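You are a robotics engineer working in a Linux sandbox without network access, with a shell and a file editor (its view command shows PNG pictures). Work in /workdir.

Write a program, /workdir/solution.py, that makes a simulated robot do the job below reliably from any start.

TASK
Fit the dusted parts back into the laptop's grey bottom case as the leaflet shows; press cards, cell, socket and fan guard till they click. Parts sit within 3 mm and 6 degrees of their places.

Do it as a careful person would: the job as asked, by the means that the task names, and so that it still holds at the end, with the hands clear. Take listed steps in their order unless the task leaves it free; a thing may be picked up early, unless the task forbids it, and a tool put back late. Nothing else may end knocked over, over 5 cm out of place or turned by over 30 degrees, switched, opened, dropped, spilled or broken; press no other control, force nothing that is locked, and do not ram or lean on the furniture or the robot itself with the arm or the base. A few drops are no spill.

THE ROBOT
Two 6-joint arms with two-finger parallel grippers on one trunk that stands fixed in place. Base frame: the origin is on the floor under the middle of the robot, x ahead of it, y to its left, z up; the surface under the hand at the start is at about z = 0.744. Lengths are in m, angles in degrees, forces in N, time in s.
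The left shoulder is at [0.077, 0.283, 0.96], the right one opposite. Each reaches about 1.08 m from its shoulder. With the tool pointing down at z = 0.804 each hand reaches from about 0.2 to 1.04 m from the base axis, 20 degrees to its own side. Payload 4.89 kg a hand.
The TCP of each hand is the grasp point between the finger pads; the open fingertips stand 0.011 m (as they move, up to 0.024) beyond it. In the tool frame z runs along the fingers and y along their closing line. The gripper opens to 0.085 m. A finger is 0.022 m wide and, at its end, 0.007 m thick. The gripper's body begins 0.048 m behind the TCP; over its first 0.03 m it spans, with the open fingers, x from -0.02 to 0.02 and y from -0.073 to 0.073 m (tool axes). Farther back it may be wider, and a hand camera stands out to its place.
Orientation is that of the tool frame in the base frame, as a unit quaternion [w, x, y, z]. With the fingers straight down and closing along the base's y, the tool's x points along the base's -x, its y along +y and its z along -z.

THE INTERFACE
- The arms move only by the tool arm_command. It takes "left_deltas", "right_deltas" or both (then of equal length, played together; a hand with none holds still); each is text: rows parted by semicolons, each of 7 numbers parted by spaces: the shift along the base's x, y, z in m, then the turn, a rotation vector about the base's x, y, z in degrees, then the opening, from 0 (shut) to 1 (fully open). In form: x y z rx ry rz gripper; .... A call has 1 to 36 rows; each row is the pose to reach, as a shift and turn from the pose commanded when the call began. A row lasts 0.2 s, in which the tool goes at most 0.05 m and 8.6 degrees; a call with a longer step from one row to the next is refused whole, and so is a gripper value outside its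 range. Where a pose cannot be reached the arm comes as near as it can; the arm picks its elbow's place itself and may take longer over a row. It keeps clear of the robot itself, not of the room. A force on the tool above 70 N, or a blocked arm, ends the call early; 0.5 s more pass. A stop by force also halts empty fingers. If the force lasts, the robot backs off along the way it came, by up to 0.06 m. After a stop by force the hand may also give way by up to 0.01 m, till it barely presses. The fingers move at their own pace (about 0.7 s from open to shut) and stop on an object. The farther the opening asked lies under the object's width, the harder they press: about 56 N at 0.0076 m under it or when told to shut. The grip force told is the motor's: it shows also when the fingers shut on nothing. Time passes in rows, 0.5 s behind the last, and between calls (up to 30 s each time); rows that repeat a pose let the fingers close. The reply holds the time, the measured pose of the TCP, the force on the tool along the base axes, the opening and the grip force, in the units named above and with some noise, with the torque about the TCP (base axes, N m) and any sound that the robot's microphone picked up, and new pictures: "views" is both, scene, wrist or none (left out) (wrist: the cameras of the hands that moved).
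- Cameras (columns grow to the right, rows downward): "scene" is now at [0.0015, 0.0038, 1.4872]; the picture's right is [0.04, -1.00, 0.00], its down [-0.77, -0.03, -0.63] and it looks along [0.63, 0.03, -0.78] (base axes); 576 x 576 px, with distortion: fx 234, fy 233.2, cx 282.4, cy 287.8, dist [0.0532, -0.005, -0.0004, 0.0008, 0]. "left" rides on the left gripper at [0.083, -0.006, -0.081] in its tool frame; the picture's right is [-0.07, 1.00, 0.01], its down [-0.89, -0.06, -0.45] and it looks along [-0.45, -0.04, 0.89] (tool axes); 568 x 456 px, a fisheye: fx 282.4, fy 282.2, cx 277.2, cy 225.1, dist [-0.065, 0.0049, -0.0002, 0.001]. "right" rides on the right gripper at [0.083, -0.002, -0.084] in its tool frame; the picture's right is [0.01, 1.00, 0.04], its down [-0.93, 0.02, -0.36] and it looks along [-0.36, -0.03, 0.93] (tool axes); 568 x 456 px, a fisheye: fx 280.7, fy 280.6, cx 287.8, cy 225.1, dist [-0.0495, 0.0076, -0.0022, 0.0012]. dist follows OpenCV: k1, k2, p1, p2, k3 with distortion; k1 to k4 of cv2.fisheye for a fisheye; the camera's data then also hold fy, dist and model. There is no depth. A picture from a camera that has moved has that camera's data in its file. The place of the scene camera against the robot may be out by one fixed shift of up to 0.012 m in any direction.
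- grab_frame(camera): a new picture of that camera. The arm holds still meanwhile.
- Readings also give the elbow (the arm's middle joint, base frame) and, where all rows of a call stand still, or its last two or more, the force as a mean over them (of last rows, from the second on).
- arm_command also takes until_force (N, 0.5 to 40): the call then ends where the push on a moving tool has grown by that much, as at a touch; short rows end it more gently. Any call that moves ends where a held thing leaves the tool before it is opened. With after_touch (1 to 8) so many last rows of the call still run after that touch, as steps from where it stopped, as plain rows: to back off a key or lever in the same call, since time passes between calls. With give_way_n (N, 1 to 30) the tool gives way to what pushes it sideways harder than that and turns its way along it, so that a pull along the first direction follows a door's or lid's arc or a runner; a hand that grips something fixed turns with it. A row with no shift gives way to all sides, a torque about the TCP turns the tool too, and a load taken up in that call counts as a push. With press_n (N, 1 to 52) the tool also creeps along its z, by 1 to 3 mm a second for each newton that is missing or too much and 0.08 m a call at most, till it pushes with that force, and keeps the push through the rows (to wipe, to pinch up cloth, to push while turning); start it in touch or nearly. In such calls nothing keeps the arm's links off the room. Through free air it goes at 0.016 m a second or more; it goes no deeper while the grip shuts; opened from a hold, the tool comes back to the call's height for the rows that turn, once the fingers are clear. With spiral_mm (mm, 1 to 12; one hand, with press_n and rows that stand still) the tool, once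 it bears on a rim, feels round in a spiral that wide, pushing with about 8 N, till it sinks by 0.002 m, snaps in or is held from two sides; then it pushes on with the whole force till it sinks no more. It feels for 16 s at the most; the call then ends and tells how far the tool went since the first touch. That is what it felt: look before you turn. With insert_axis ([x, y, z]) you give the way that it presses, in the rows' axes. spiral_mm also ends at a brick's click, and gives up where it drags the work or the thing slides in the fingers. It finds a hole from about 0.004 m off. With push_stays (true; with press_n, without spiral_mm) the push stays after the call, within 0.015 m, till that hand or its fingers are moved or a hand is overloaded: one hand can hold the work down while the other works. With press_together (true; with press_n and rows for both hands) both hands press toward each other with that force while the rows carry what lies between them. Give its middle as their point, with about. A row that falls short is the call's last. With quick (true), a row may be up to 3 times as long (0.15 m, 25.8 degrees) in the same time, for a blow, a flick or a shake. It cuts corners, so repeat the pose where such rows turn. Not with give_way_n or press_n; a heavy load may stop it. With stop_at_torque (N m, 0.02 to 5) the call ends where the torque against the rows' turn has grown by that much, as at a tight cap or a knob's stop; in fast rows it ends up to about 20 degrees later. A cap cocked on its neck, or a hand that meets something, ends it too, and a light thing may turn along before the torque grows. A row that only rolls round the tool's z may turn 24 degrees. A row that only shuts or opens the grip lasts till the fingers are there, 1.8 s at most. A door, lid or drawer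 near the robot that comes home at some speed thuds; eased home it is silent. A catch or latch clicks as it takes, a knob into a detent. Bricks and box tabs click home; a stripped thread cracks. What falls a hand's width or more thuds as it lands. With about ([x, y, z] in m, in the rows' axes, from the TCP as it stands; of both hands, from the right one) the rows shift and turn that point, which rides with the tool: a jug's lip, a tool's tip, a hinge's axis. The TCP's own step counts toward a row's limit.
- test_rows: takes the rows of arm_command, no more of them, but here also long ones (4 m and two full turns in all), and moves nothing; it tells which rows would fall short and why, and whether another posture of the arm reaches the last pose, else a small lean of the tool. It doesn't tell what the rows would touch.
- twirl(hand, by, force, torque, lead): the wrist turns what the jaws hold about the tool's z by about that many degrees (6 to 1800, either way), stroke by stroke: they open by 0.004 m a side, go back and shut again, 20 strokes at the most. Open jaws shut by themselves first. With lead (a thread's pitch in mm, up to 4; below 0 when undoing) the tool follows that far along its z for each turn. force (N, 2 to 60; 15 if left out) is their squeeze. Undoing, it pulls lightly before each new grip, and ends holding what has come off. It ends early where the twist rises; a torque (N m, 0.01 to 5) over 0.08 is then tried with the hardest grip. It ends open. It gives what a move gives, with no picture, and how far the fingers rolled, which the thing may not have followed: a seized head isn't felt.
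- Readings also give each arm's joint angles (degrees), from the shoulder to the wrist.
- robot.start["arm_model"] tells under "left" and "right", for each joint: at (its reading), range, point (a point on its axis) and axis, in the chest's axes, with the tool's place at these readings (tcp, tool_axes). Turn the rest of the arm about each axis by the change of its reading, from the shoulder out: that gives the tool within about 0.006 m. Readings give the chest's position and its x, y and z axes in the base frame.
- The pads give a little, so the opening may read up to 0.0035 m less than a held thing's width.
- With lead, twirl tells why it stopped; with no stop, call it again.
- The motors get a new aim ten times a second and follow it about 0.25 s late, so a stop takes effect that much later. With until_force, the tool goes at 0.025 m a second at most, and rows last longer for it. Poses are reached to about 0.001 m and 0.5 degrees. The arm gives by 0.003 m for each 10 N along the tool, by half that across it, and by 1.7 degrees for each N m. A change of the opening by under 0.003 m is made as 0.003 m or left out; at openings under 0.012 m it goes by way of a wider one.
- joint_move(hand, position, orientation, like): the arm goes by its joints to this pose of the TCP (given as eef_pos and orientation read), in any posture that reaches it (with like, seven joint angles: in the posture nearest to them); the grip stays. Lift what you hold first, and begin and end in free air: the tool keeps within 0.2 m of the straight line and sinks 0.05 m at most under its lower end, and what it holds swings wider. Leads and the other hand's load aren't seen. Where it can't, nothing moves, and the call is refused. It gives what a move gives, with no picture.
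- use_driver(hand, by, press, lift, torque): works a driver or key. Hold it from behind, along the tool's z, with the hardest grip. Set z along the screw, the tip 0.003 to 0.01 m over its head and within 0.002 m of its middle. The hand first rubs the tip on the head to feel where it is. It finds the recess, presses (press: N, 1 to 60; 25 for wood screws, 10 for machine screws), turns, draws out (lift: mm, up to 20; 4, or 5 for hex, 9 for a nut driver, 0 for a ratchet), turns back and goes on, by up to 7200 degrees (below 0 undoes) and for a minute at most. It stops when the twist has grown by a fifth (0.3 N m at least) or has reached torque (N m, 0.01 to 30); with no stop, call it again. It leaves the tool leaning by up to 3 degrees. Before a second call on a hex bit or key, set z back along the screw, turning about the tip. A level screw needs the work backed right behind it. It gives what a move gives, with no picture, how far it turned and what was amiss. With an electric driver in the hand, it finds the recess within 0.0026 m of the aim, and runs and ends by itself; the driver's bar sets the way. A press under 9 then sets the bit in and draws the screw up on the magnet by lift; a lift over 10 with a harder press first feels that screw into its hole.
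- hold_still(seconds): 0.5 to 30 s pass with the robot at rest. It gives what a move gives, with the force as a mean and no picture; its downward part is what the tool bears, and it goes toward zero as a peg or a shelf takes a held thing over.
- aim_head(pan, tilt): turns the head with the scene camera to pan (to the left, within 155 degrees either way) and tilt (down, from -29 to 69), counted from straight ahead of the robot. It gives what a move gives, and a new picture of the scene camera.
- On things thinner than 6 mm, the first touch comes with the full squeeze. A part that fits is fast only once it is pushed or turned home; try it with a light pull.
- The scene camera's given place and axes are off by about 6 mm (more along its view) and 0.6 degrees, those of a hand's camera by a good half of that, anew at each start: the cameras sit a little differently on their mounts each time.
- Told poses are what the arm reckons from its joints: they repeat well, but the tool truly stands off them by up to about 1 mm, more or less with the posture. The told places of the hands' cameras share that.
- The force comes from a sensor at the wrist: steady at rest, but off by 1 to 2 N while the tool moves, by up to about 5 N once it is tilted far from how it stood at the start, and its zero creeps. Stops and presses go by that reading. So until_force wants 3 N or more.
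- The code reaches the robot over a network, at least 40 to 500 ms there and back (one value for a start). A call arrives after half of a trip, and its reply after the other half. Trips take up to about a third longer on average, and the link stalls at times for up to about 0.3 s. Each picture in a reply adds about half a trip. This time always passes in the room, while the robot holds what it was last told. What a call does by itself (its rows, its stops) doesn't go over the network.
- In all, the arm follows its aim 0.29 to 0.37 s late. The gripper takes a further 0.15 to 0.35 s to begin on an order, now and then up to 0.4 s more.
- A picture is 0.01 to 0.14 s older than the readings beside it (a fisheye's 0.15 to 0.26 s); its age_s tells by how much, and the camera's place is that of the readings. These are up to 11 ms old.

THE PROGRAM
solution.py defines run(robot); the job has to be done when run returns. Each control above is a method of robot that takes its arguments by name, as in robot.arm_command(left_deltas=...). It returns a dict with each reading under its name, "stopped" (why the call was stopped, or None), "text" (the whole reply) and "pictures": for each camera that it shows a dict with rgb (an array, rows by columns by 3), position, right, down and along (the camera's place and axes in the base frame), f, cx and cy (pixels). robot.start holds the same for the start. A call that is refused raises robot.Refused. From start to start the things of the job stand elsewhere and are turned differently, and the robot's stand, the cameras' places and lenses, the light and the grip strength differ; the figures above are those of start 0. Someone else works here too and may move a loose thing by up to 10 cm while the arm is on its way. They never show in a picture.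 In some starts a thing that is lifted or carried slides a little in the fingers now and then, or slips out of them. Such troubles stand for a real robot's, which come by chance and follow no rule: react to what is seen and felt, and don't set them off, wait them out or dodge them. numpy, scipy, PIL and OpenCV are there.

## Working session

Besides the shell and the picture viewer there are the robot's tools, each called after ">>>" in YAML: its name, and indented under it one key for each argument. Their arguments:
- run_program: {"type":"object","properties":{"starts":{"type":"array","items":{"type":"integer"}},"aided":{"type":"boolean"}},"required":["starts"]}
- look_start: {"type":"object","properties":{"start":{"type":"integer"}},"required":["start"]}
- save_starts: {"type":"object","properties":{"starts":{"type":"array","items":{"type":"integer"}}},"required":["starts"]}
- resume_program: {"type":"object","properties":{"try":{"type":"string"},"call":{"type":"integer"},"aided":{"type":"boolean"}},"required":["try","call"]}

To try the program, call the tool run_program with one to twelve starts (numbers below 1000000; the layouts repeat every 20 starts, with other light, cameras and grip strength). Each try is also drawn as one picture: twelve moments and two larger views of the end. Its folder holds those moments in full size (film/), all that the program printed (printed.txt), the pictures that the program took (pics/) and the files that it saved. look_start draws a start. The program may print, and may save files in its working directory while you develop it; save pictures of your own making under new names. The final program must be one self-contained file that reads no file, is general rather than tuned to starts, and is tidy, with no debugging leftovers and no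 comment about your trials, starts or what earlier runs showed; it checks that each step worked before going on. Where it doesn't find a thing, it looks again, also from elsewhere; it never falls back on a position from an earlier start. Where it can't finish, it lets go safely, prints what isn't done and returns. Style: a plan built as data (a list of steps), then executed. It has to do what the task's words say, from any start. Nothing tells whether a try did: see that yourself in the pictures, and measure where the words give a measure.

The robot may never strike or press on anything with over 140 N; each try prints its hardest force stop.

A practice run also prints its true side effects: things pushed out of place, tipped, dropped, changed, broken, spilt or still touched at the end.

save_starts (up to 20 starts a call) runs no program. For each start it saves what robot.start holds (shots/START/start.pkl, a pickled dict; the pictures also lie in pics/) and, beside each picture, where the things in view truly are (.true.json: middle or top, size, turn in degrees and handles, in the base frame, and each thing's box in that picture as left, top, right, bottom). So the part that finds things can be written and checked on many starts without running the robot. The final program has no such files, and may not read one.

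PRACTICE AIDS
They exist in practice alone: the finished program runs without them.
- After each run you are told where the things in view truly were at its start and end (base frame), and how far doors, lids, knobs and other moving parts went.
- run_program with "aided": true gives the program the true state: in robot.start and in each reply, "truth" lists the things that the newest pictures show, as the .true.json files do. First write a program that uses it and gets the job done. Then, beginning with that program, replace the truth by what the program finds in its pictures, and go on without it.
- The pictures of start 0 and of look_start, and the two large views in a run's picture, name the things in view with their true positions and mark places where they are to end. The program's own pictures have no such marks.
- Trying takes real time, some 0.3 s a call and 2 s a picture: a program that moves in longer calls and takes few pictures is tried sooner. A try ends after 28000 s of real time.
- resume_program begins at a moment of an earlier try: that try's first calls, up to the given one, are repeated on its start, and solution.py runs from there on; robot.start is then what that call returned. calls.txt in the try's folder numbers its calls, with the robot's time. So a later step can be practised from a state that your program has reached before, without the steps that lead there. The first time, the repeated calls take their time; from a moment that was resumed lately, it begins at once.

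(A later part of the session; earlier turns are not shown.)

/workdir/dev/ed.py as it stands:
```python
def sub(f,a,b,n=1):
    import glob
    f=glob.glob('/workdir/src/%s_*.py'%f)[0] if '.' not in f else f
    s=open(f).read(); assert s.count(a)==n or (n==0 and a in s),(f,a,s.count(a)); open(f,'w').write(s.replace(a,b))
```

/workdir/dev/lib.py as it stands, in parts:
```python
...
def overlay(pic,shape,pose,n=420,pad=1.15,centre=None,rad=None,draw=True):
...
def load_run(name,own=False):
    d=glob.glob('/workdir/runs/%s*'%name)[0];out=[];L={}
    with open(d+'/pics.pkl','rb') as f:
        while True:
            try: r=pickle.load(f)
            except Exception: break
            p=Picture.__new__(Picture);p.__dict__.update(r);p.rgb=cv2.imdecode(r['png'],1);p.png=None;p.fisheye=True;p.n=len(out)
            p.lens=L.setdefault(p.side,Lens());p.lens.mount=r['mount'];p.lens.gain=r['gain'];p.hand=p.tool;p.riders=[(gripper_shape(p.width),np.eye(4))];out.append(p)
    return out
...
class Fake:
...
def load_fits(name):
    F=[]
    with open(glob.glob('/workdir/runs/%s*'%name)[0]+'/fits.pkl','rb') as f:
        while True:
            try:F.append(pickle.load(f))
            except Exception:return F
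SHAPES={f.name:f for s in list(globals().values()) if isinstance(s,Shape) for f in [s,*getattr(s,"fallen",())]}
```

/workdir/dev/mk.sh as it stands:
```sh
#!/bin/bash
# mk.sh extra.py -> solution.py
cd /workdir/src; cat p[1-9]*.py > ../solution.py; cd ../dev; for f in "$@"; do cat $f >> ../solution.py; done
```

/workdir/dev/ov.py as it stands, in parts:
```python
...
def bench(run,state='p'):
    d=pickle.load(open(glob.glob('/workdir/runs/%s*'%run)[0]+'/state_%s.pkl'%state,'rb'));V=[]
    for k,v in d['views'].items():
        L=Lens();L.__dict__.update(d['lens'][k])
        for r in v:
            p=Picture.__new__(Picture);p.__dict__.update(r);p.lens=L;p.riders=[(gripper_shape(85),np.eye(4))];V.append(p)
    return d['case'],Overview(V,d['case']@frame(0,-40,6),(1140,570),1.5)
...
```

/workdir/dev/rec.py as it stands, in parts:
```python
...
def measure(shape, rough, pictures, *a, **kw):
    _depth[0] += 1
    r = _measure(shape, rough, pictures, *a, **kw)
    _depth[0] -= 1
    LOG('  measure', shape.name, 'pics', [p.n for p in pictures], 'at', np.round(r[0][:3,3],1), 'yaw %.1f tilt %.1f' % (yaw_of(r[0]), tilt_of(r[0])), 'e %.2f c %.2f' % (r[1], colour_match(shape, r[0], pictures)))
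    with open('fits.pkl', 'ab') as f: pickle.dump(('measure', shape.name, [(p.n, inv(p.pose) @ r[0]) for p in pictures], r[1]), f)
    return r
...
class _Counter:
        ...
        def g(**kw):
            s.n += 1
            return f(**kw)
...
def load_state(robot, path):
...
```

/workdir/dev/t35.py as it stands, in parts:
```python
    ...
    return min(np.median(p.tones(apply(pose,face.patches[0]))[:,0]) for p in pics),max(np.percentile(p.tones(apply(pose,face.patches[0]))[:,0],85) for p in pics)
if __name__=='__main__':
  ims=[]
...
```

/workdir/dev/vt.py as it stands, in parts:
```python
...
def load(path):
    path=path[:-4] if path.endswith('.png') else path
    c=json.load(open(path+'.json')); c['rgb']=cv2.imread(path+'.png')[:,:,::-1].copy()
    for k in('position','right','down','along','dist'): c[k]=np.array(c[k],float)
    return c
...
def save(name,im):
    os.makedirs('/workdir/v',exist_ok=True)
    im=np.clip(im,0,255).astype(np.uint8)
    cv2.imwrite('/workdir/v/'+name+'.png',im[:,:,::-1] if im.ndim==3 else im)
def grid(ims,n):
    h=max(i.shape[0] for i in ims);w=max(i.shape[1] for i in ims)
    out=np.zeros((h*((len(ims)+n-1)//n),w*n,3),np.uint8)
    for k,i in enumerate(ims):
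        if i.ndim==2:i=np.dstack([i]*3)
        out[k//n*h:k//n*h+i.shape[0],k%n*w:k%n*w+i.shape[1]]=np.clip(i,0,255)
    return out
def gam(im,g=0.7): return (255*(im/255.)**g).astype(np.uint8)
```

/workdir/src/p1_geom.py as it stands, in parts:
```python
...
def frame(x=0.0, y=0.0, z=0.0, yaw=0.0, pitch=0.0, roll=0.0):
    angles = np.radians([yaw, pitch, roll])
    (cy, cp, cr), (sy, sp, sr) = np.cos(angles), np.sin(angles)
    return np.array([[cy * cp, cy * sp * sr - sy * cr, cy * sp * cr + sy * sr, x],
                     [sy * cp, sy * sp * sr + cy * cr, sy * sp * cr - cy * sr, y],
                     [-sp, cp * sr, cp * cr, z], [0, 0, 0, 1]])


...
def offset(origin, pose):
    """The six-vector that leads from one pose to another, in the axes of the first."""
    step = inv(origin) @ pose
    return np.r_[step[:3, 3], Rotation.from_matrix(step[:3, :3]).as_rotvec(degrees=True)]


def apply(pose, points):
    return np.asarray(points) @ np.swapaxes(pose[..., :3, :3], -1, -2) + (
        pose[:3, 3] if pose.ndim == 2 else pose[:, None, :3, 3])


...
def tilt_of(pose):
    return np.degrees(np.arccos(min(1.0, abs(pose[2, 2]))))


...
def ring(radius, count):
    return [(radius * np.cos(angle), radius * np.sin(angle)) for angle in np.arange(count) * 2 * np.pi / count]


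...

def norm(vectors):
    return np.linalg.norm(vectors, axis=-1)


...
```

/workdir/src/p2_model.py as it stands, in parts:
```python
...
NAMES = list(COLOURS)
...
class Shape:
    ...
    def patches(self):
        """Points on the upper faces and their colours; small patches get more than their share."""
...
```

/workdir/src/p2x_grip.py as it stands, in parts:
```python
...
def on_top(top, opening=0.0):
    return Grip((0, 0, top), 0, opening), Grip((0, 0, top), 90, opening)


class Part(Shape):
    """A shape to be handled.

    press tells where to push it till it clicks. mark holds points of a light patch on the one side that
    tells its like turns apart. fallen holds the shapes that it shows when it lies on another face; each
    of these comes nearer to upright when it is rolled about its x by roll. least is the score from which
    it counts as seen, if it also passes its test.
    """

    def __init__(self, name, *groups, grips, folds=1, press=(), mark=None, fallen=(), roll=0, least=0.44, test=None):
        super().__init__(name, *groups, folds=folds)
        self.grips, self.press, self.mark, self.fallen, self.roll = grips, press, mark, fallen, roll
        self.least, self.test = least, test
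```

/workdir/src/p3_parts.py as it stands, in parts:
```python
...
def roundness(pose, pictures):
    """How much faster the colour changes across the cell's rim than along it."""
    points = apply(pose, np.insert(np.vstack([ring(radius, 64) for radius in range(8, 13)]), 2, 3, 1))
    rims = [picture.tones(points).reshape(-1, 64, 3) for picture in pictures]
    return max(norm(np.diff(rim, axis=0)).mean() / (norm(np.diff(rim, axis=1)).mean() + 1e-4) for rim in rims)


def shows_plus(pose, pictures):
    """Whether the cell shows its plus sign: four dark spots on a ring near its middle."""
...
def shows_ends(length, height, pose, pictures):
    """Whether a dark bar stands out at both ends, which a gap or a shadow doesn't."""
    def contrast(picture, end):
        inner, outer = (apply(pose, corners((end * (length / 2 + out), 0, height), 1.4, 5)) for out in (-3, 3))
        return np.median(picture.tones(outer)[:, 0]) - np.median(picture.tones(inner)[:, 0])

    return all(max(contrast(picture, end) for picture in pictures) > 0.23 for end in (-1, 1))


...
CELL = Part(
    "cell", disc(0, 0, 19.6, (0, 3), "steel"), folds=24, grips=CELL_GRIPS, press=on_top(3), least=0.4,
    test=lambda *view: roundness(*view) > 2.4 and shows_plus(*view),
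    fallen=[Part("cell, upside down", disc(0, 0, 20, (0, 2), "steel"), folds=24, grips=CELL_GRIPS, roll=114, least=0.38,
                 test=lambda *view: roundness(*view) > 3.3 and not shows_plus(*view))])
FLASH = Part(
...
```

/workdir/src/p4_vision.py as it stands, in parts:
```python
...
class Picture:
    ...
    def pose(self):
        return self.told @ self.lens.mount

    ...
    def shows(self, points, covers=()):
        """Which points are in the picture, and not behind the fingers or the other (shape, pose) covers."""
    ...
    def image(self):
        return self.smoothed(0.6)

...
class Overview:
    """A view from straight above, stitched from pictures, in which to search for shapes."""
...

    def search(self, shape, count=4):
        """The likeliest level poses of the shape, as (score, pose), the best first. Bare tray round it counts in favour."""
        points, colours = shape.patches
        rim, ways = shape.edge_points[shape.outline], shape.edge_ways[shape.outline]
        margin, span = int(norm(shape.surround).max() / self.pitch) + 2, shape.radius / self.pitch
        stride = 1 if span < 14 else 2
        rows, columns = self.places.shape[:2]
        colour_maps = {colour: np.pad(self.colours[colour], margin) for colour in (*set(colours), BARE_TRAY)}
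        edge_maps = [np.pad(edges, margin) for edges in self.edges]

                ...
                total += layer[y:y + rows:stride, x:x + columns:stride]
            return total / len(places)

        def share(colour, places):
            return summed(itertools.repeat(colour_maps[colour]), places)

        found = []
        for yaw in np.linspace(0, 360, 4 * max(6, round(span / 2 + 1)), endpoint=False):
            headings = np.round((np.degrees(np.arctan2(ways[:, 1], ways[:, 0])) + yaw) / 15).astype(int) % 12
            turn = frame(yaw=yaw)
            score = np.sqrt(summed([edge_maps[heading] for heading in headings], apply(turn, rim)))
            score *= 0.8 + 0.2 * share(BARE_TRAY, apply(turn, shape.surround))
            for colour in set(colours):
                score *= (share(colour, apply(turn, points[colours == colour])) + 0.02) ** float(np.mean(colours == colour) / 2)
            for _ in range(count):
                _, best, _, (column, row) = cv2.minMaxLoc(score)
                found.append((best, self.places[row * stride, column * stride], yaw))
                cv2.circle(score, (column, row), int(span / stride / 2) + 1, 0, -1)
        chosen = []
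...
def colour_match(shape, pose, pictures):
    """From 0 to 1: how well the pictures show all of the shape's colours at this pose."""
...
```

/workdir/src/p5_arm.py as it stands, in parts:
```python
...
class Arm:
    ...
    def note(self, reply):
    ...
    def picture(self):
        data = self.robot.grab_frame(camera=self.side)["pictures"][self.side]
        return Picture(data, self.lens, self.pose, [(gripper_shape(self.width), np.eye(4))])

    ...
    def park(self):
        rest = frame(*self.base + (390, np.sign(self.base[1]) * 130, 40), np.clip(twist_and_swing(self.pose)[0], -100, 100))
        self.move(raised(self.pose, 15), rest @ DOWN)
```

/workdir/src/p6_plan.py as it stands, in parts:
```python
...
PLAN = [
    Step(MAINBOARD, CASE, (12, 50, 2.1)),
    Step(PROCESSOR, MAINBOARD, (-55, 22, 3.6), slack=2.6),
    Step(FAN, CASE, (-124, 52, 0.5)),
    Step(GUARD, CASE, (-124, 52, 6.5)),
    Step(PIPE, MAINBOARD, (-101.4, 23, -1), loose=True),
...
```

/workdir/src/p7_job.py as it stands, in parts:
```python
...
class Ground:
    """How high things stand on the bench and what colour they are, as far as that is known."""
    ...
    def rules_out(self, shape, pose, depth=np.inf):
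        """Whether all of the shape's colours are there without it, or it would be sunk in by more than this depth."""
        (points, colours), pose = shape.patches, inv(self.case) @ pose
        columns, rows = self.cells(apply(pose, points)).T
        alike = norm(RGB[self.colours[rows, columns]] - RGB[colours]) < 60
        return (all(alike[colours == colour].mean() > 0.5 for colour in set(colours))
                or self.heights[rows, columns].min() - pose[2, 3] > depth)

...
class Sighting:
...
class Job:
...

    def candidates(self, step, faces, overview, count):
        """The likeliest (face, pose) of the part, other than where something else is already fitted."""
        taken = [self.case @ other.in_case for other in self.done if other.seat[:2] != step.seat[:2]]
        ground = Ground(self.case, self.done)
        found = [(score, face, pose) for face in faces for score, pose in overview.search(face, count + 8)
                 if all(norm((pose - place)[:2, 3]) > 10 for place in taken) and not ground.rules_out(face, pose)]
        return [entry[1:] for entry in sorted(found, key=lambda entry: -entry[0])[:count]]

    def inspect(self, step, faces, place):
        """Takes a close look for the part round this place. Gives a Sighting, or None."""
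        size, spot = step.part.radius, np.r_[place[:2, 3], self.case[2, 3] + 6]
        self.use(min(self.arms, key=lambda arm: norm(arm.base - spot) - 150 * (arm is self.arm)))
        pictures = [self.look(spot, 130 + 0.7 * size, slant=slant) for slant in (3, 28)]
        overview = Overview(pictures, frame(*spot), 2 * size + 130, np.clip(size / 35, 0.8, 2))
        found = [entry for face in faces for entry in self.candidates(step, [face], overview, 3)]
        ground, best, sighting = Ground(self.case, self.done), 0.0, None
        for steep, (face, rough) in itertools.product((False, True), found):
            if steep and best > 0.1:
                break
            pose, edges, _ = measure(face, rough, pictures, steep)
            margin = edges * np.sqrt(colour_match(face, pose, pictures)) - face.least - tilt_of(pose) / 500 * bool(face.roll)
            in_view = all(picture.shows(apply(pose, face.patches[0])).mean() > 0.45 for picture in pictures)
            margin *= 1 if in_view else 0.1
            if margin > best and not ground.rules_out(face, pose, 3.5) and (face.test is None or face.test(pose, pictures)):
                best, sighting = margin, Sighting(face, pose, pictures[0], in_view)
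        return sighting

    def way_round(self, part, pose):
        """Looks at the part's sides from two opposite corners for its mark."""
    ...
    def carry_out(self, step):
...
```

View /workdir/v/a.png

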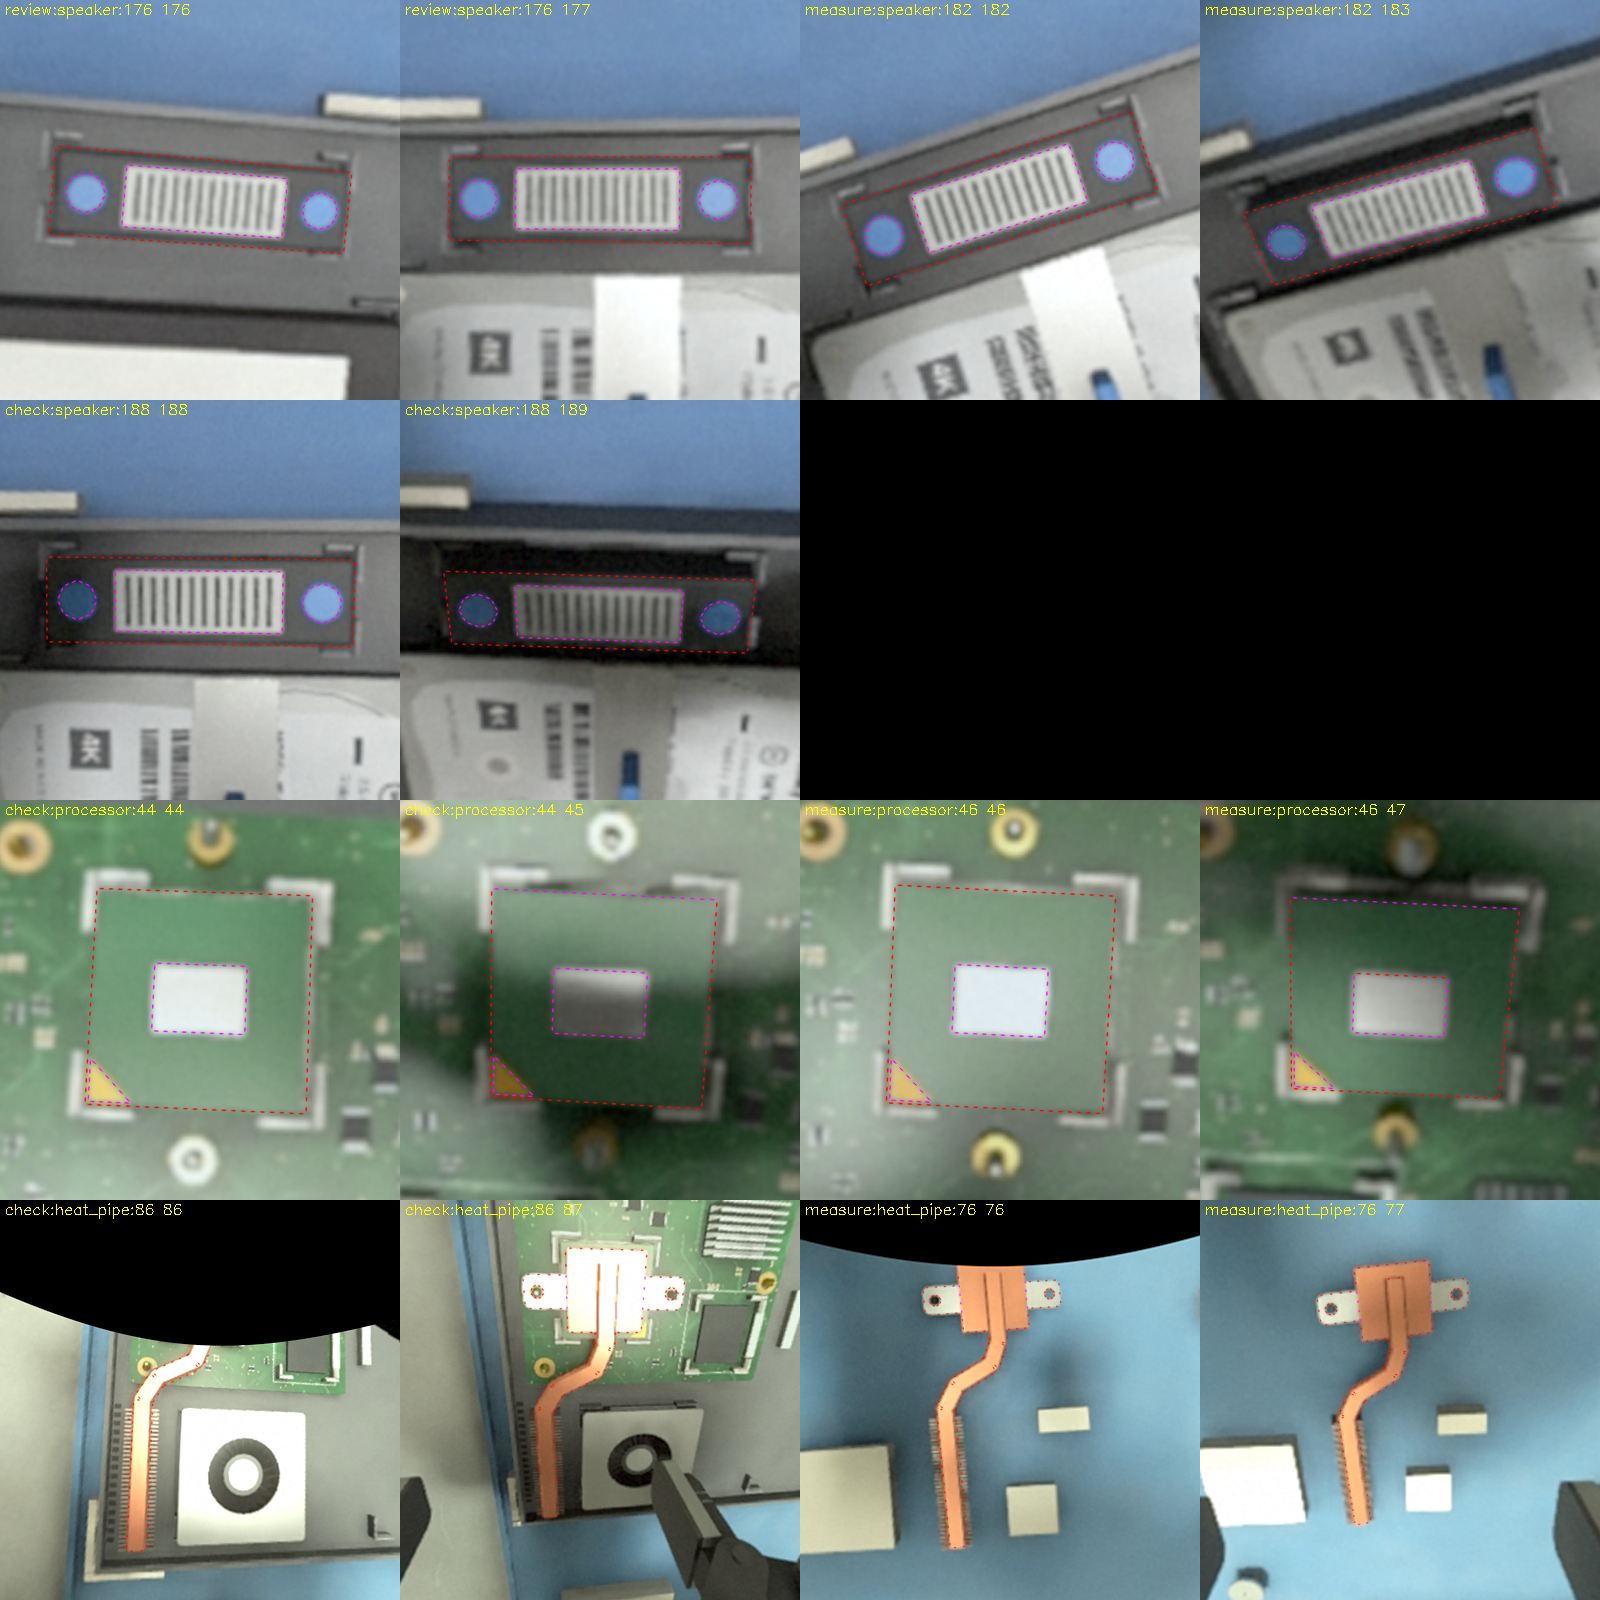

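```bash
cd /workdir/dev; python - <<'E'
from ed import sub
sub('p2x','''        self.least, self.test = least, test
''','''        self.least, self.test = least, test
        self.like_turns = [frame(yaw=yaw) for yaw in range(0, 360, 360 // folds if mark is None else 360)]
''')
sub('p6','''        off, hull = offset(seat, pose), self.part.hull
''','''        pose = min((pose @ turn for turn in self.part.like_turns), key=lambda option: norm(offset(seat, option)))
        off, hull = offset(seat, pose), self.part.hull
''')
sub('p7','''        turns = range(0, 360, 360 // part.folds) if part.mark is None else [0]
''','')
sub('p7','for taking in (frame(yaw=turn) @ canted for turn in turns):','for taking in (turn @ canted for turn in part.like_turns):')
E
cat > t37.py <<'E'
from lib import *
for run,true in (('034_start63',(823,-164,758)),('034_start76',(682,105,745))):
    P=load_run(run);o=[]
    st=pickle.load(open(f'/workdir/runs/{run}/state_6.pkl','rb'));g=Ground(st['case'],PLAN[:7])
    for f in load_fits(run):
        if f[0]=='measure' and f[1].startswith('cell') and f[3]>.33:
            pics=[P[n] for n,_ in f[2]];pose=pics[0].pose@f[2][0][1];face=SHAPES[f[1]]
            s=f[3]*colour_match(face,pose,pics)**.5;r=roundness(pose,pics)
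            if s>.33 and r>2 and not g.rules_out(face,pose,3.5): o.append('%s#%d s%d r%.1f t%d%s%s'%('U' if face.roll else 'C',pics[0].n,100*s,r,tilt_of(pose),' +'*shows_plus(pose,pics),' TRUE'*int(norm(pose[:3,3]-true)<6)))
    print(run,' | '.join(dict.fromkeys(o)))
E
python t37.py
```

```text
034_start63 C#118 s82 r9.9 t3 + | C#122 s67 r3.1 t40 TRUE | U#122 s68 r2.7 t41 TRUE | U#125 s38 r2.4 t13 | U#127 s39 r2.3 t17 | C#129 s33 r2.0 t0 | U#129 s36 r2.2 t12 | C#131 s36 r2.2 t11 | U#131 s38 r2.4 t16 | U#131 s34 r2.0 t40 | C#133 s34 r2.0 t11 | U#133 s33 r2.0 t10 | C#133 s35 r2.0 t13 | U#133 s35 r2.1 t16 | C#143 s43 r2.4 t13 | C#143 s36 r2.0 t0 | C#143 s35 r2.4 t11 | U#143 s38 r2.3 t11 | C#143 s43 r2.4 t16 | C#143 s44 r2.1 t33 | C#143 s34 r2.3 t36 | U#143 s43 r2.4 t19 | U#143 s44 r2.0 t35 | C#145 s40 r2.5 t9 | C#145 s37 r2.1 t0 | U#145 s40 r2.4 t13 | C#145 s42 r2.3 t19 | C#145 s46 r2.1 t29 | C#145 s42 r2.1 t0 | U#145 s42 r2.3 t37 | U#147 s36 r2.2 t12 | C#147 s55 r2.0 t52 + | U#147 s37 r2.6 t33 | C#149 s42 r2.3 t9 | C#149 s43 r2.0 t9 | U#149 s40 r2.3 t11 | U#149 s42 r2.0 t13 | C#149 s41 r2.3 t9 | C#149 s45 r2.1 t32 | U#149 s41 r2.3 t28 | C#151 s43 r2.3 t7 | U#151 s39 r2.3 t9 | U#151 s42 r2.3 t33 | C#153 s57 r2.0 t44 + | C#163 s42 r2.3 t10 | C#163 s41 r2.0 t8 | U#163 s38 r2.3 t9 | U#163 s43 r2.0 t15 + | C#163 s43 r2.4 t14 | C#163 s45 r2.1 t33 | C#163 s40 r2.0 t28 | U#163 s41 r2.1 t33 | U#163 s45 r2.2 t24 + | C#165 s42 r2.3 t8 | C#165 s35 r2.1 t0 | C#165 s35 r2.5 t9 | U#165 s39 r2.3 t10 | C#165 s42 r2.3 t9 | C#165 s35 r2.4 t9 | U#165 s41 r2.2 t34 | C#167 s37 r2.2 t9 | U#167 s34 r2.0 t13 | C#167 s41 r2.3 t31 | C#167 s39 r2.1 t35 | C#167 s34 r2.0 t31 | U#167 s41 r2.2 t31 | C#169 s35 r2.6 t27 | C#169 s35 r2.4 t40 | U#169 s34 r2.7 t33 | U#169 s34 r2.6 t30 | C#171 s49 r2.7 t9 |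 C#171 s36 r2.3 t17 | U#171 s48 r2.6 t12 | U#171 s35 r2.4 t20 | C#171 s48 r2.1 t45 | C#171 s36 r2.3 t18 | U#171 s48 r2.5 t12 | U#171 s36 r2.4 t20
034_start76 C#146 s70 r6.8 t9 + | C#146 s36 r2.8 t0 | C#153 s33 r2.1 t14 | U#153 s33 r2.1 t10 | C#153 s37 r2.4 t28 | U#153 s39 r2.0 t25 | U#155 s34 r2.9 t28 | U#155 s34 r2.2 t9 | C#155 s40 r2.2 t30 | U#155 s36 r2.9 t41 | U#155 s44 r2.2 t36 | C#159 s34 r2.9 t29 | C#159 s35 r2.3 t13 | U#159 s36 r2.9 t25 | U#159 s35 r2.4 t10 | C#159 s35 r3.0 t39 | C#159 s36 r2.5 t29 | U#159 s36 r3.0 t38 | U#159 s38 r2.2 t28 | C#161 s34 r2.9 t29 | U#161 s35 r2.9 t25 | U#161 s35 r2.2 t7 | U#161 s35 r2.9 t23 | C#161 s35 r3.0 t38 | C#161 s37 r2.2 t17 | U#161 s36 r2.9 t34 | U#161 s38 r2.2 t22 | C#171 s33 r2.9 t31 | U#171 s34 r2.8 t27 | U#171 s34 r2.9 t27 | U#171 s34 r2.9 t26 | C#171 s34 r2.9 t40 | U#171 s35 r2.9 t40 | U#171 s33 r2.7 t38 | U#171 s35 r2.9 t39 | C#173 s38 r2.4 t38 | C#173 s39 r2.4 t40 | C#173 s41 r2.5 t26 | U#173 s37 r2.2 t40 | U#173 s37 r2.4 t42 | C#177 s35 r2.9 t29 | C#177 s35 r2.8 t29 | U#177 s35 r2.8 t26 | C#177 s34 r2.9 t41 | C#177 s35 r2.8 t40 | U#177 s36 r2.8 t37 | U#177 s36 r2.9 t40 | C#191 s34 r2.5 t39 | U#191 s34 r2.4 t38 | C#193 s34 r2.0 t24 | C#195 s44 r2.4 t34 | U#195 s45 r2.2 t37 | U#197 s33 r2.8 t36 | C#199 s35 r2.3 t10 | U#199 s34 r2.3 t10 | U#199 s39 r2.6 t17 | C#199 s42 r2.3 t39 | C#199 s36 r2.6 t27 | C#199 s34 r2.5 t29 | U#199 s41 r2.3 t40 | U#199 s40 r2.6 t18 | U#199 s35 r2.5 t40
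```

```bash
cd /workdir/dev; python - <<'E'
from ed import sub
sub('p2x','''least is the score from which
    it counts as seen, if it also passes its test.''','''least is the score from which
    it counts as seen; test gives a factor from 0 to 1 on that score.''')
sub('p3','''press=on_top(3), least=0.4,
    test=lambda *view: roundness(*view) > 2.4 and shows_plus(*view),''','''press=on_top(3), least=0.35,
    test=lambda *view: ramp(roundness(*view), 1.8, 2.7) * shows_plus(*view),''')
sub('p3','''roll=114, least=0.38,
                 test=lambda *view: roundness(*view) > 3.3 and not shows_plus(*view))])''','''roll=114, least=0.35,
                 test=lambda *view: ramp(roundness(*view), 1.2, 3.4) * (not shows_plus(*view)))])''')
sub('p3','''"""Whether a dark bar stands out''','''"""How well a dark bar stands out''')
sub('p3','return all(max(contrast(picture, end) for picture in pictures) > 0.23 for end in (-1, 1))','return ramp(min(max(contrast(picture, end) for picture in pictures) for end in (-1, 1)), 0.05, 0.3)')
sub('p1','''def norm(vectors):''','''def ramp(value, low, high):
    return np.interp(value, (low, high), (0, 1))


def norm(vectors):''')
sub('p4','''    def search(self, shape, count=4):
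        """The likeliest level poses of the shape, as (score, pose), the best first. Bare tray round it counts in favour."""''','''    def search(self, shape, count=4, slant=0):
        """The likeliest level poses of the shape, as (score, pose), the best first. Bare tray round it counts in favour."""''')
sub('p4','''            headings = np.round((np.degrees(np.arctan2(ways[:, 1], ways[:, 0])) + yaw) / 15).astype(int) % 12
            turn = frame(yaw=yaw)
''','''            turn = frame(yaw=yaw, pitch=slant)
            headings = np.round(np.degrees(np.arctan2(*apply(turn, ways).T[1::-1])) / 15).astype(int) % 12
''')
sub('p7','''    def candidates(self, step, faces, overview, count):''','''    def candidates(self, step, faces, overview, count, slant=0):''')
sub('p7','overview.search(face, count + 8)','overview.search(face, count + 8, slant)')
sub('p7','''        found = [entry for face in faces for entry in self.candidates(step, [face], overview, 3)]
        ground, best, sighting = Ground(self.case, self.done), 0.0, None
        for steep, (face, rough) in itertools.product((False, True), found):
            if steep and best > 0.1:
                break
            pose, edges, _ = measure(face, rough, pictures, steep)
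            margin = edges * np.sqrt(colour_match(face, pose, pictures)) - face.least - tilt_of(pose) / 500 * bool(face.roll)
            in_view = all(picture.shows(apply(pose, face.patches[0])).mean() > 0.45 for picture in pictures)
            margin *= 1 if in_view else 0.1
            if margin > best and not ground.rules_out(face, pose, 3.5) and (face.test is None or face.test(pose, pictures)):
                best, sighting = margin, Sighting(face, pose, pictures[0], in_view)
        return sighting
''','''        ground, best, sighting = Ground(self.case, self.done), 0.0, None
        for steep, slant in [(False, 0), (True, 0)] + [(True, 50)] * (step.part is CELL):
            if best > 0.1:
                break
            for face, rough in (entry for face in faces for entry in self.candidates(step, [face], overview, 3, slant)):
                pose, edges, _ = measure(face, rough, pictures, steep)
                score = edges * np.sqrt(colour_match(face, pose, pictures)) * (face.test(pose, pictures) if face.test else 1)
                in_view = all(picture.shows(apply(pose, face.patches[0])).mean() > 0.45 for picture in pictures)
                margin = (score - face.least - tilt_of(pose) / 500 * bool(face.roll)) * (1 if in_view else 0.1)
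                if margin > best and not ground.rules_out(face, pose, 3.5):
                    best, sighting = margin, Sighting(face, pose, pictures[0], in_view)
        return sighting
''')
E
cat > insp.py <<'E'
from lib import *
# insp.py RUN STEP n [n ...] : replays Job.inspect on recorded pictures
def replay(run,k,ns,P=None):
    P=P or load_run(run);d=glob.glob('/workdir/runs/%s*'%run)[0]
    st=pickle.load(open(d+'/state_%s.pkl'%(k-1 if k else 'p'),'rb'))
    job=Job(Fake(0));job.case=st['case'];job.done=PLAN[:k];job.use=lambda a:None;step=PLAN[k]
    for n in ns:
        it=iter(P[n:n+2]);job.look=lambda *a,**kw:next(it)
        a,b=P[n].eye,P[n+1].eye;h=130+.7*step.part.radius
        spot=a+(a-b)*np.tan(np.radians(3))/(np.tan(np.radians(28))-np.tan(np.radians(3)));spot=spot+P[n].hand[:3,2]*h
        t=time.time();s=job.inspect(step,[step.part,*step.part.fallen],frame(*spot))
        yield n,s,time.time()-t
if __name__=='__main__':
    for n,s,t in replay(sys.argv[1],int(sys.argv[2]),map(int,sys.argv[3:])): print(n,s and (s.part.name,s.pose[:3,3].round(),round(tilt_of(s.pose)),s.in_view),'%.0fs'%t,end=' | ',flush=True)
    print()
E
python insp.py 034_start63 7 118 122 125 127 143 145 147 149 151 153 163 165 169 171 > /tmp/a.txt & python insp.py 034_start76 7 146 150 153 155 157 159 161 171 173 177 195 199; wait; cat /tmp/a.txt
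```

```text
146 ('cell', array([615., 190., 744.]), 10, True) 0s | 150 None 4s | 153 None 4s | 155 None 4s | 157 None 4s | 159 None 4s | 161 None 4s | 171 None 4s | 173 None 4s | 177 None 4s | 195 None 4s | 199 None 4s | 
118 ('cell', array([664.,   9., 754.]), 4, True) 0s | 122 ('cell, upside down', array([ 823., -164.,  759.]), 41, True) 4s | 125 None 4s | 127 None 4s | 143 None 4s | 145 None 4s | 147 None 4s | 149 None 4s | 151 None 4s | 153 None 4s | 163 None 4s | 165 None 4s | 169 None 4s | 171 None 4s | 
```

```bash
cd /workdir/dev; cat > t38.py <<'E'
from lib import *
P=load_run('034_start76');true=np.array((682,105,745))
for n in (150,):
    pics=P[n:n+2];print([p.shows(true[None]+0.) for p in pics])
    ov=Overview(pics,frame(690,90,747),150,.8)
    for sl in (0,35,50,60): print(sl,[(round(s,2),round(norm(p[:2,3]-true[:2]))) for s,p in ov.search(CELL,8,sl)])
    for d in ring(3,4)+[(0,0)]:
        pose,e,_=measure(CELL,frame(*true)@frame(*d),pics,True);print(pose[:3,3],round(tilt_of(pose)),'%.2f %.2f %.2f'%(e,colour_match(CELL,pose,pics),CELL.test(pose,pics)))
    save('a',grid([cv2.resize(gam(np.uint8(ov.image.clip(0,255))),(400,400))]+[overlay(p,CELL,pose,400,2.5) for p in pics],3))
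E
python t38.py
```

```text
[array([ True]), array([ True])]
0 [(0.5, 92), (0.47, 65), (0.43, 87), (0.42, 83), (0.42, 90), (0.41, 78), (0.4, 80), (0.39, 74)]
35 [(0.5, 91), (0.48, 65), (0.46, 90), (0.42, 82), (0.42, 85), (0.4, 86), (0.4, 75), (0.39, 81)]
50 [(0.51, 90), (0.5, 92), (0.48, 94), (0.47, 86), (0.46, 63), (0.46, 64), (0.46, 81), (0.45, 76)]
60 [(0.57, 96), (0.56, 92), (0.56, 93), (0.55, 87), (0.52, 83), (0.5, 87), (0.49, 93), (0.48, 98)]
[682.89 105.43 744.09] 50 0.45 0.72 1.00
[682.9  105.39 744.11] 50 0.45 0.71 1.00
[677.09 103.95 751.95] 22 0.40 0.73 0.84
[680.41 105.38 743.8 ] 15 0.38 0.73 0.00
[682.89 105.4  744.09] 50 0.45 0.71 1.00
```

View /workdir/v/a.png

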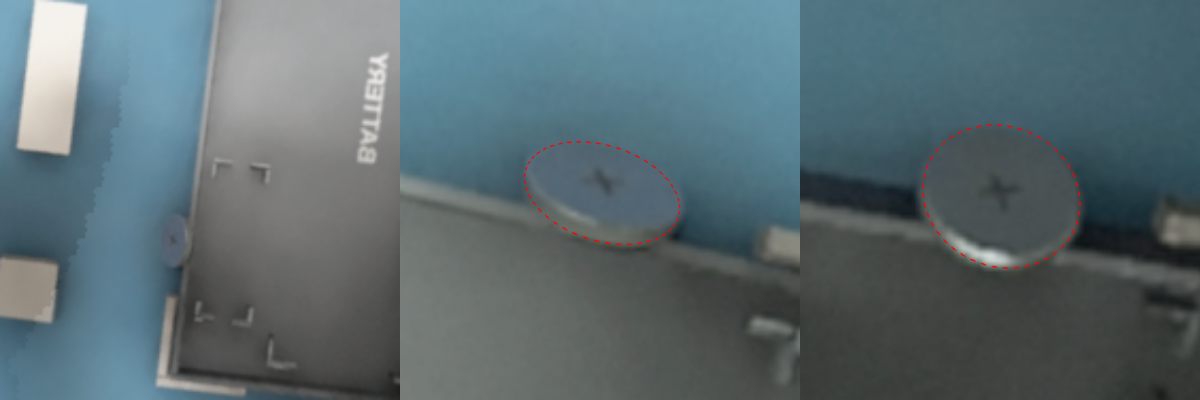

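```bash
cd /workdir/dev; cat > t38.py <<'E'
from lib import *
P=load_run('034_start76');true=np.array((682,105,745))
for pics in (P[150:152],P[151:152]):
    ov=Overview(pics,frame(690,90,747),150,.8)
    print('col',[(round(s,2),round(norm(p[:2,3]-true[:2]))) for s,p in ov.search(CELL,8)])
    ov.colours[NAMES.index('steel')][:]=1
    for sl in (0,35,50,60): print(sl,[(round(s,2),round(norm(p[:2,3]-true[:2]))) for s,p in ov.search(CELL,8,sl)])
E
python t38.py
```

```text
col [(0.5, 92), (0.47, 65), (0.43, 87), (0.42, 83), (0.42, 90), (0.41, 78), (0.4, 80), (0.39, 74)]
0 [(0.57, 65), (0.51, 92), (0.49, 44), (0.47, 39), (0.47, 57), (0.45, 79), (0.45, 60), (0.45, 87)]
35 [(0.57, 65), (0.52, 91), (0.5, 57), (0.5, 46), (0.48, 60), (0.47, 5), (0.47, 48), (0.46, 90)]
50 [(0.56, 64), (0.56, 63), (0.52, 4), (0.51, 92), (0.51, 90), (0.51, 54), (0.51, 49), (0.5, 43)]
60 [(0.59, 50), (0.58, 55), (0.57, 92), (0.57, 96), (0.57, 94), (0.56, 54), (0.56, 62), (0.56, 43)]
col [(0.5, 92), (0.47, 65), (0.43, 87), (0.42, 83), (0.41, 78), (0.39, 74), (0.39, 96), (0.38, 69)]
0 [(0.67, 1), (0.57, 65), (0.51, 92), (0.46, 57), (0.46, 45), (0.45, 79), (0.45, 87), (0.45, 69)]
35 [(0.66, 4), (0.6, 2), (0.57, 65), (0.52, 91), (0.49, 56), (0.47, 46), (0.47, 60), (0.47, 46)]
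50 [(0.58, 4), (0.56, 64), (0.56, 63), (0.56, 5), (0.55, 5), (0.54, 45), (0.52, 20), (0.52, 29)]
60 [(0.61, 30), (0.58, 27), (0.57, 20), (0.56, 62), (0.56, 21), (0.55, 1), (0.55, 45), (0.55, 6)]
```

```bash
cd /workdir/dev; python - <<'E'
from ed import sub
sub('p4','''the best first. Bare tray round it counts in favour."""''','''the best first.

        Bare tray round it counts in favour. At a slant it may mirror anything, so then its colours don't count.
        """''')
sub('p4','''            for colour in set(colours):
                score *=''','''            for colour in () if slant else set(colours):
                score *=''')
sub('p7','for steep, slant in [(False, 0), (True, 0)] + [(True, 50)] * (step.part is CELL):','for steep, count, slant in [(False, 3, 0), (True, 3, 0)] + [(True, 6, 45)] * (step.part is CELL):')
sub('p7','overview, 3, slant)):','overview, count, slant)):')
E
python insp.py 034_start63 7 122 125 127 143 145 147 149 151 153 163 165 169 171 > /tmp/a.txt & python insp.py 034_start76 7 150 153 155 157 159 161 171 173 177 195 199; wait; cat /tmp/a.txt; grep -n "STATE 6 " ../runs/034_start{63,76}/log.txt; for r in 63 76; do sed -n '/STATE 6 /,/measure cell, up/p' ../runs/034_start$r/log.txt | grep -B3 -A4 DROPPED | cut -c1-110; done
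```

```text
150 None 5s | 153 None 6s | 155 None 6s | 157 ('cell', array([683., 105., 743.]), 51, True) 6s | 159 None 6s | 161 None 6s | 171 None 6s | 173 None 6s | 177 None 6s | 195 None 6s | 199 None 6s | 
122 ('cell, upside down', array([ 823., -164.,  759.]), 41, True) 6s | 125 None 6s | 127 None 6s | 143 None 6s | 145 None 6s | 147 None 6s | 149 None 6s | 151 None 6s | 153 None 6s | 163 None 6s | 165 None 6s | 169 None 6s | 171 None 6s | 
../runs/034_start63/log.txt:277: STATE 6 call 387
../runs/034_start76/log.txt:329: STATE 6 call 450
   mv t800 r {'opening': 13} z 777.1 err -0.10 0.00 0.00 | 0.00 0.00 0.00 F [ 0.  -0.7  0.4] w 19.6 g 43  
   mv t802 r {'until_force': 15} z 791.7 err -0.10 -0.20 -0.40 | 0.00 0.00 0.00 F [ 0.1 -0.2 -0.2] w 19.6 g 44
   mv t807 r {'opening': 27.6} z 802.7 err -0.30 -0.08 -0.64 | 0.11 0.56 0.00 F [ 0.1 -0.3  0.5] w 28.5 g 0  
 TROUBLE attempt DROPPED
   mv t808 r {'opening': 32.5} z 802.7 err 0.00 -0.10 0.00 | 0.00 0.00 0.00 F [0.1 0.  0.2] w 32.6 g 0  
   mv t810 r {} z 821.2 err 0.10 0.20 0.50 | 0.00 0.00 0.00 F [ 0.3 -0.4  0.1] w 32.6 g 0  
  measure cell pics [122, 123] at [ 855.9 -187.4  760.2] yaw -176.6 tilt 14.7 e 0.39 c 0.78
  measure cell pics [122, 123] at [ 849.9 -196.9  754.6] yaw 120.6 tilt 10.0 e 0.44 c 0.70
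   mv t818 l {'opening': 13} z 768.1 err 0.30 0.30 0.30 | -0.50 -0.10 0.12 F [-0.4 -1.  -0.4] w 19.9 g 30  
   mv t820 l {'until_force': 15} z 782.7 err -0.10 0.10 -0.40 | 0.00 0.00 0.00 F [ 0.1 -1.  -0.9] w 19.9 g 30 
   mv t824 l {'opening': 27.9} z 796.3 err -0.33 -0.16 -0.31 | -0.08 0.23 -0.33 F [-0.1  0.   0.1] w 28.3 g 0 
 TROUBLE attempt DROPPED
   mv t825 l {'opening': 32.3} z 796.2 err 0.00 0.00 -0.10 | 0.00 0.00 0.00 F [0.1 0.1 0. ] w 32.3 g 0  
   mv t827 l {} z 814.2 err 0.00 -0.10 0.00 | 0.00 0.00 0.00 F [ 0.4 -0.5 -0.6] w 32.3 g 0  
  measure cell pics [150, 151] at [631.8  62.2 748.5] yaw -153.4 tilt 0.0 e 0.30 c 0.70
  measure cell pics [150, 151] at [635.   36.2 748.4] yaw -88.1 tilt 0.0 e 0.21 c 0.91
```

```bash
cd /workdir/dev; awk '$2>808 && $2<812' ../runs/034_start63/calls.txt; awk '$2>825 && $2<829' ../runs/034_start76/calls.txt; cat > x.py <<'E'
def run(robot):
    s,spot,a=('63',(823,-170,770),1) if robot.start['time_s']<820 else ('76',(690,90,760),0)
    job=load_state(_Counter(robot),'/workdir/runs/034_start%s/state_6.pkl'%s);job.arm=job.arms[a]
    for arm in job.arms: arm.note(robot.start);arm.opening=min(arm.width,85)
    _find=job.find;first=[1]
    def find(step):
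        if first: first.pop();job.last_seen=frame(*spot)
        return _find(step)
    job.find=find
    try: job.carry_out(PLAN[7])
    except Trouble as t: print('FAILED',t)
    job.arm.park()
E
./mk.sh rec.py x.py
```

```text
402 808.3 s arm_command
403 810.0 s arm_command
465 825.4 s arm_command
466 826.9 s arm_command
```

>>> resume_program:
  try: "034_start63"
  call: 403

```text
start 63: the program ran to its end; ended at 1106 s after 107 calls; force stops 0; side effects: none; picture: runs/040_start63/film.png
truly, at the start (base frame, m): dusted mainboard middle [0.764, 0.004, 0.767], turned 84.0 degrees; laptop processor middle [0.655, -0.051, 0.756], turned -105.0 degrees; copper heat pipe middle [0.773, 0.12, 0.753], turned -90.0 degrees; laptop fan middle [0.701, 0.191, 0.751], turned -85.0 degrees; laptop battery middle [0.875, -0.516, 0.752], turned 85.0 degrees; laptop disk middle [0.793, -0.472, 0.76], turned 89.0 degrees; laptop speaker middle [0.709, -0.419, 0.752], turned 127.0 degrees; laptop speaker middle [0.677, -0.563, 0.752], turned 3.0 degrees; port board middle [0.766, -0.592, 0.758], turned 25.0 degrees; steel fan guard middle [0.687, 0.078, 0.756], turned 79.0 degrees; laptop memory card middle [0.658, -0.137, 0.756], turned 119.0 degrees; laptop memory card middle [0.654, -0.235, 0.756], turned 78.0 degrees; wireless card middle [0.642, -0.311, 0.756], turned -85.0 degrees; flash card middle [0.639, -0.377, 0.756], turned -75.0 degrees; clock cell middle [0.664, 0.008, 0.756], turned 82.0 degrees; charging socket middle [0.648, -0.531, 0.752], turned 94.0 degrees
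truly, at the end (base frame, m): dusted mainboard middle [0.873, -0.221, 0.761], turned -94.0 degrees; laptop processor middle [0.898, -0.167, 0.759], turned -94.0 degrees; copper heat pipe middle [0.902, -0.12, 0.759], turned -94.0 degrees; laptop fan middle [0.884, -0.085, 0.756], turned -94.0 degrees; laptop battery middle [0.875, -0.516, 0.752], turned 85.0 degrees; laptop disk middle [0.793, -0.472, 0.76], turned 89.0 degrees; laptop speaker middle [0.709, -0.48, 0.752], turned 127.0 degrees; laptop speaker middle [0.677, -0.563, 0.752], turned 3.0 degrees; port board middle [0.766, -0.592, 0.758], turned 25.0 degrees; steel fan guard middle [0.884, -0.085, 0.76], turned 86.0 degrees; laptop memory card middle [0.847, -0.241, 0.758], turned -94.0 degrees; laptop memory card middle [0.903, -0.245, 0.758], turned -94.0 degrees; wireless card middle [0.642, -0.311, 0.756], turned -85.0 degrees; flash card middle [0.639, -0.377, 0.756], turned -75.0 degrees; charging socket middle [0.649, -0.531, 0.752], turned 94.0 degrees; blue plug middle [0.582, -0.69, 0.745], turned -38.0 degrees
The cell isn't to be seen.
FAILED failed
```

>>> resume_program:
  try: "034_start76"
  call: 466

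```text
start 76: the program ran to its end; ended at 893 s after 32 calls; force stops 0; side effects: none; picture: runs/041_start76/film.png
truly, at the start (base frame, m): dusted mainboard middle [0.682, 0.264, 0.758], turned -84.0 degrees; laptop processor middle [0.619, 0.126, 0.747], turned 103.0 degrees; copper heat pipe middle [0.708, 0.319, 0.744], turned 89.0 degrees; laptop fan middle [0.621, 0.342, 0.742], turned -7.0 degrees; laptop battery middle [0.937, -0.282, 0.743], turned 93.0 degrees; laptop disk middle [0.815, -0.274, 0.75], turned 36.0 degrees; laptop speaker middle [0.686, -0.252, 0.742], turned -155.0 degrees; laptop speaker middle [0.707, -0.342, 0.742], turned 96.0 degrees; port board middle [0.848, -0.357, 0.749], turned -125.0 degrees; steel fan guard middle [0.63, 0.259, 0.746], turned -84.0 degrees; laptop memory card middle [0.635, 0.049, 0.746], turned 123.0 degrees; laptop memory card middle [0.643, -0.052, 0.746], turned -97.0 degrees; wireless card middle [0.659, -0.137, 0.746], turned 109.0 degrees; flash card middle [0.662, -0.199, 0.746], turned -82.0 degrees; clock cell middle [0.616, 0.189, 0.746], turned -85.0 degrees; charging socket middle [0.621, -0.292, 0.737], turned 145.0 degrees
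truly, at the end (base frame, m): dusted mainboard middle [0.864, 0.001, 0.751], turned -83.0 degrees; laptop processor middle [0.88, 0.058, 0.749], turned -83.0 degrees; copper heat pipe middle [0.874, 0.105, 0.749], turned -83.0 degrees; laptop fan middle [0.849, 0.135, 0.747], turned -83.0 degrees; laptop battery middle [0.937, -0.282, 0.743], turned 93.0 degrees; laptop disk middle [0.815, -0.274, 0.75], turned 36.0 degrees; laptop speaker middle [0.686, -0.252, 0.742], turned -155.0 degrees; laptop speaker middle [0.707, -0.342, 0.742], turned 96.0 degrees; port board middle [0.848, -0.357, 0.749], turned -125.0 degrees; steel fan guard middle [0.849, 0.135, 0.75], turned -83.0 degrees; laptop memory card middle [0.898, -0.017, 0.749], turned -83.0 degrees; laptop memory card middle [0.843, -0.024, 0.749], turned -83.0 degrees; wireless card middle [0.659, -0.137, 0.746], turned 109.0 degrees; flash card middle [0.662, -0.199, 0.746], turned -82.0 degrees; clock cell middle [0.91, -0.073, 0.748], turned -31.0 degrees; charging socket middle [0.621, -0.292, 0.737], turned 145.0 degrees
```

```bash
cd /workdir/dev; python lg.py 040; python lg.py 041
```

```text
== 040_start63 0 fitted ? s
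cell : see#0 68/67 ..15 more.. see#49 36/35 t=1096 FAILED
== 041_start76 1 fitted 887 s
cell : see#0 64/47 l w20 lean 44 stand3.1 b2.5 v-0.3 chec#6(-0.4 0.1 1.4) snap@13/2 t=889
```

```bash
cd /workdir/dev; python - <<'E'
from ed import sub
sub('p7','''                margin = (score - face.least - tilt_of(pose) / 500 * bool(face.roll)) * (1 if in_view else 0.1)
''','''                margin = (score - face.least) * (1 if in_view else 0.1)
''')
sub('p7','''(face.test(pose, pictures) if face.test else 1)''','''face.test(pose, pictures)''')
sub('p2x','''        self.least, self.test = least, test
''','''        self.least = least
        self.test = test or (lambda pose, pictures: 1 - tilt_of(pose) / 300 * bool(roll))
''')
E
./mk.sh rec.py x.py; cp ../runs/034_start63/state_6.pkl ../runs/040_start63/; python insp.py 040_start63 7 0; python - <<'E'
from lib import *
P=load_run('040_start63')
for f in load_fits('040_start63'):
    if f[0]=='measure' and f[3]>.6:
        pics=[P[n] for n,_ in f[2]];pose=pics[0].pose@f[2][0][1];print(f[1],pics[0].n,pose[:3,3],round(tilt_of(pose)),'%.2f %.2f'%(f[3],roundness(pose,pics)),shows_plus(pose,pics))
E
```

```text
0 None 6s | 
cell 0 [ 823.8  -163.85  758.11] 40 0.69 2.29 False
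cell, upside down 0 [ 823.21 -163.65  758.61] 41 0.66 2.28 False
cell 0 [ 823.8  -163.84  758.19] 40 0.70 2.23 False
cell, upside down 0 [ 823.21 -163.67  758.65] 41 0.66 2.37 False
cell 3 [711.2  -49.53 752.99] 70 0.95 1.56 False
cell 9 [711.27 -49.54 751.52] 70 0.95 1.33 False
cell, upside down 9 [719.41 -40.33 746.9 ] 60 0.75 2.06 False
cell 11 [713.55 -50.66 750.9 ] 56 0.63 2.11 False
cell 45 [ 703.69 -476.78  758.54] 20 0.62 2.00 True
cell, upside down 45 [ 674.87 -563.5   753.24] 32 0.60 1.79 True
cell, upside down 45 [ 693.06 -471.06  766.81] 31 0.63 1.83 False
cell 47 [ 698.81 -355.37  745.15] 43 0.67 1.64 False
```

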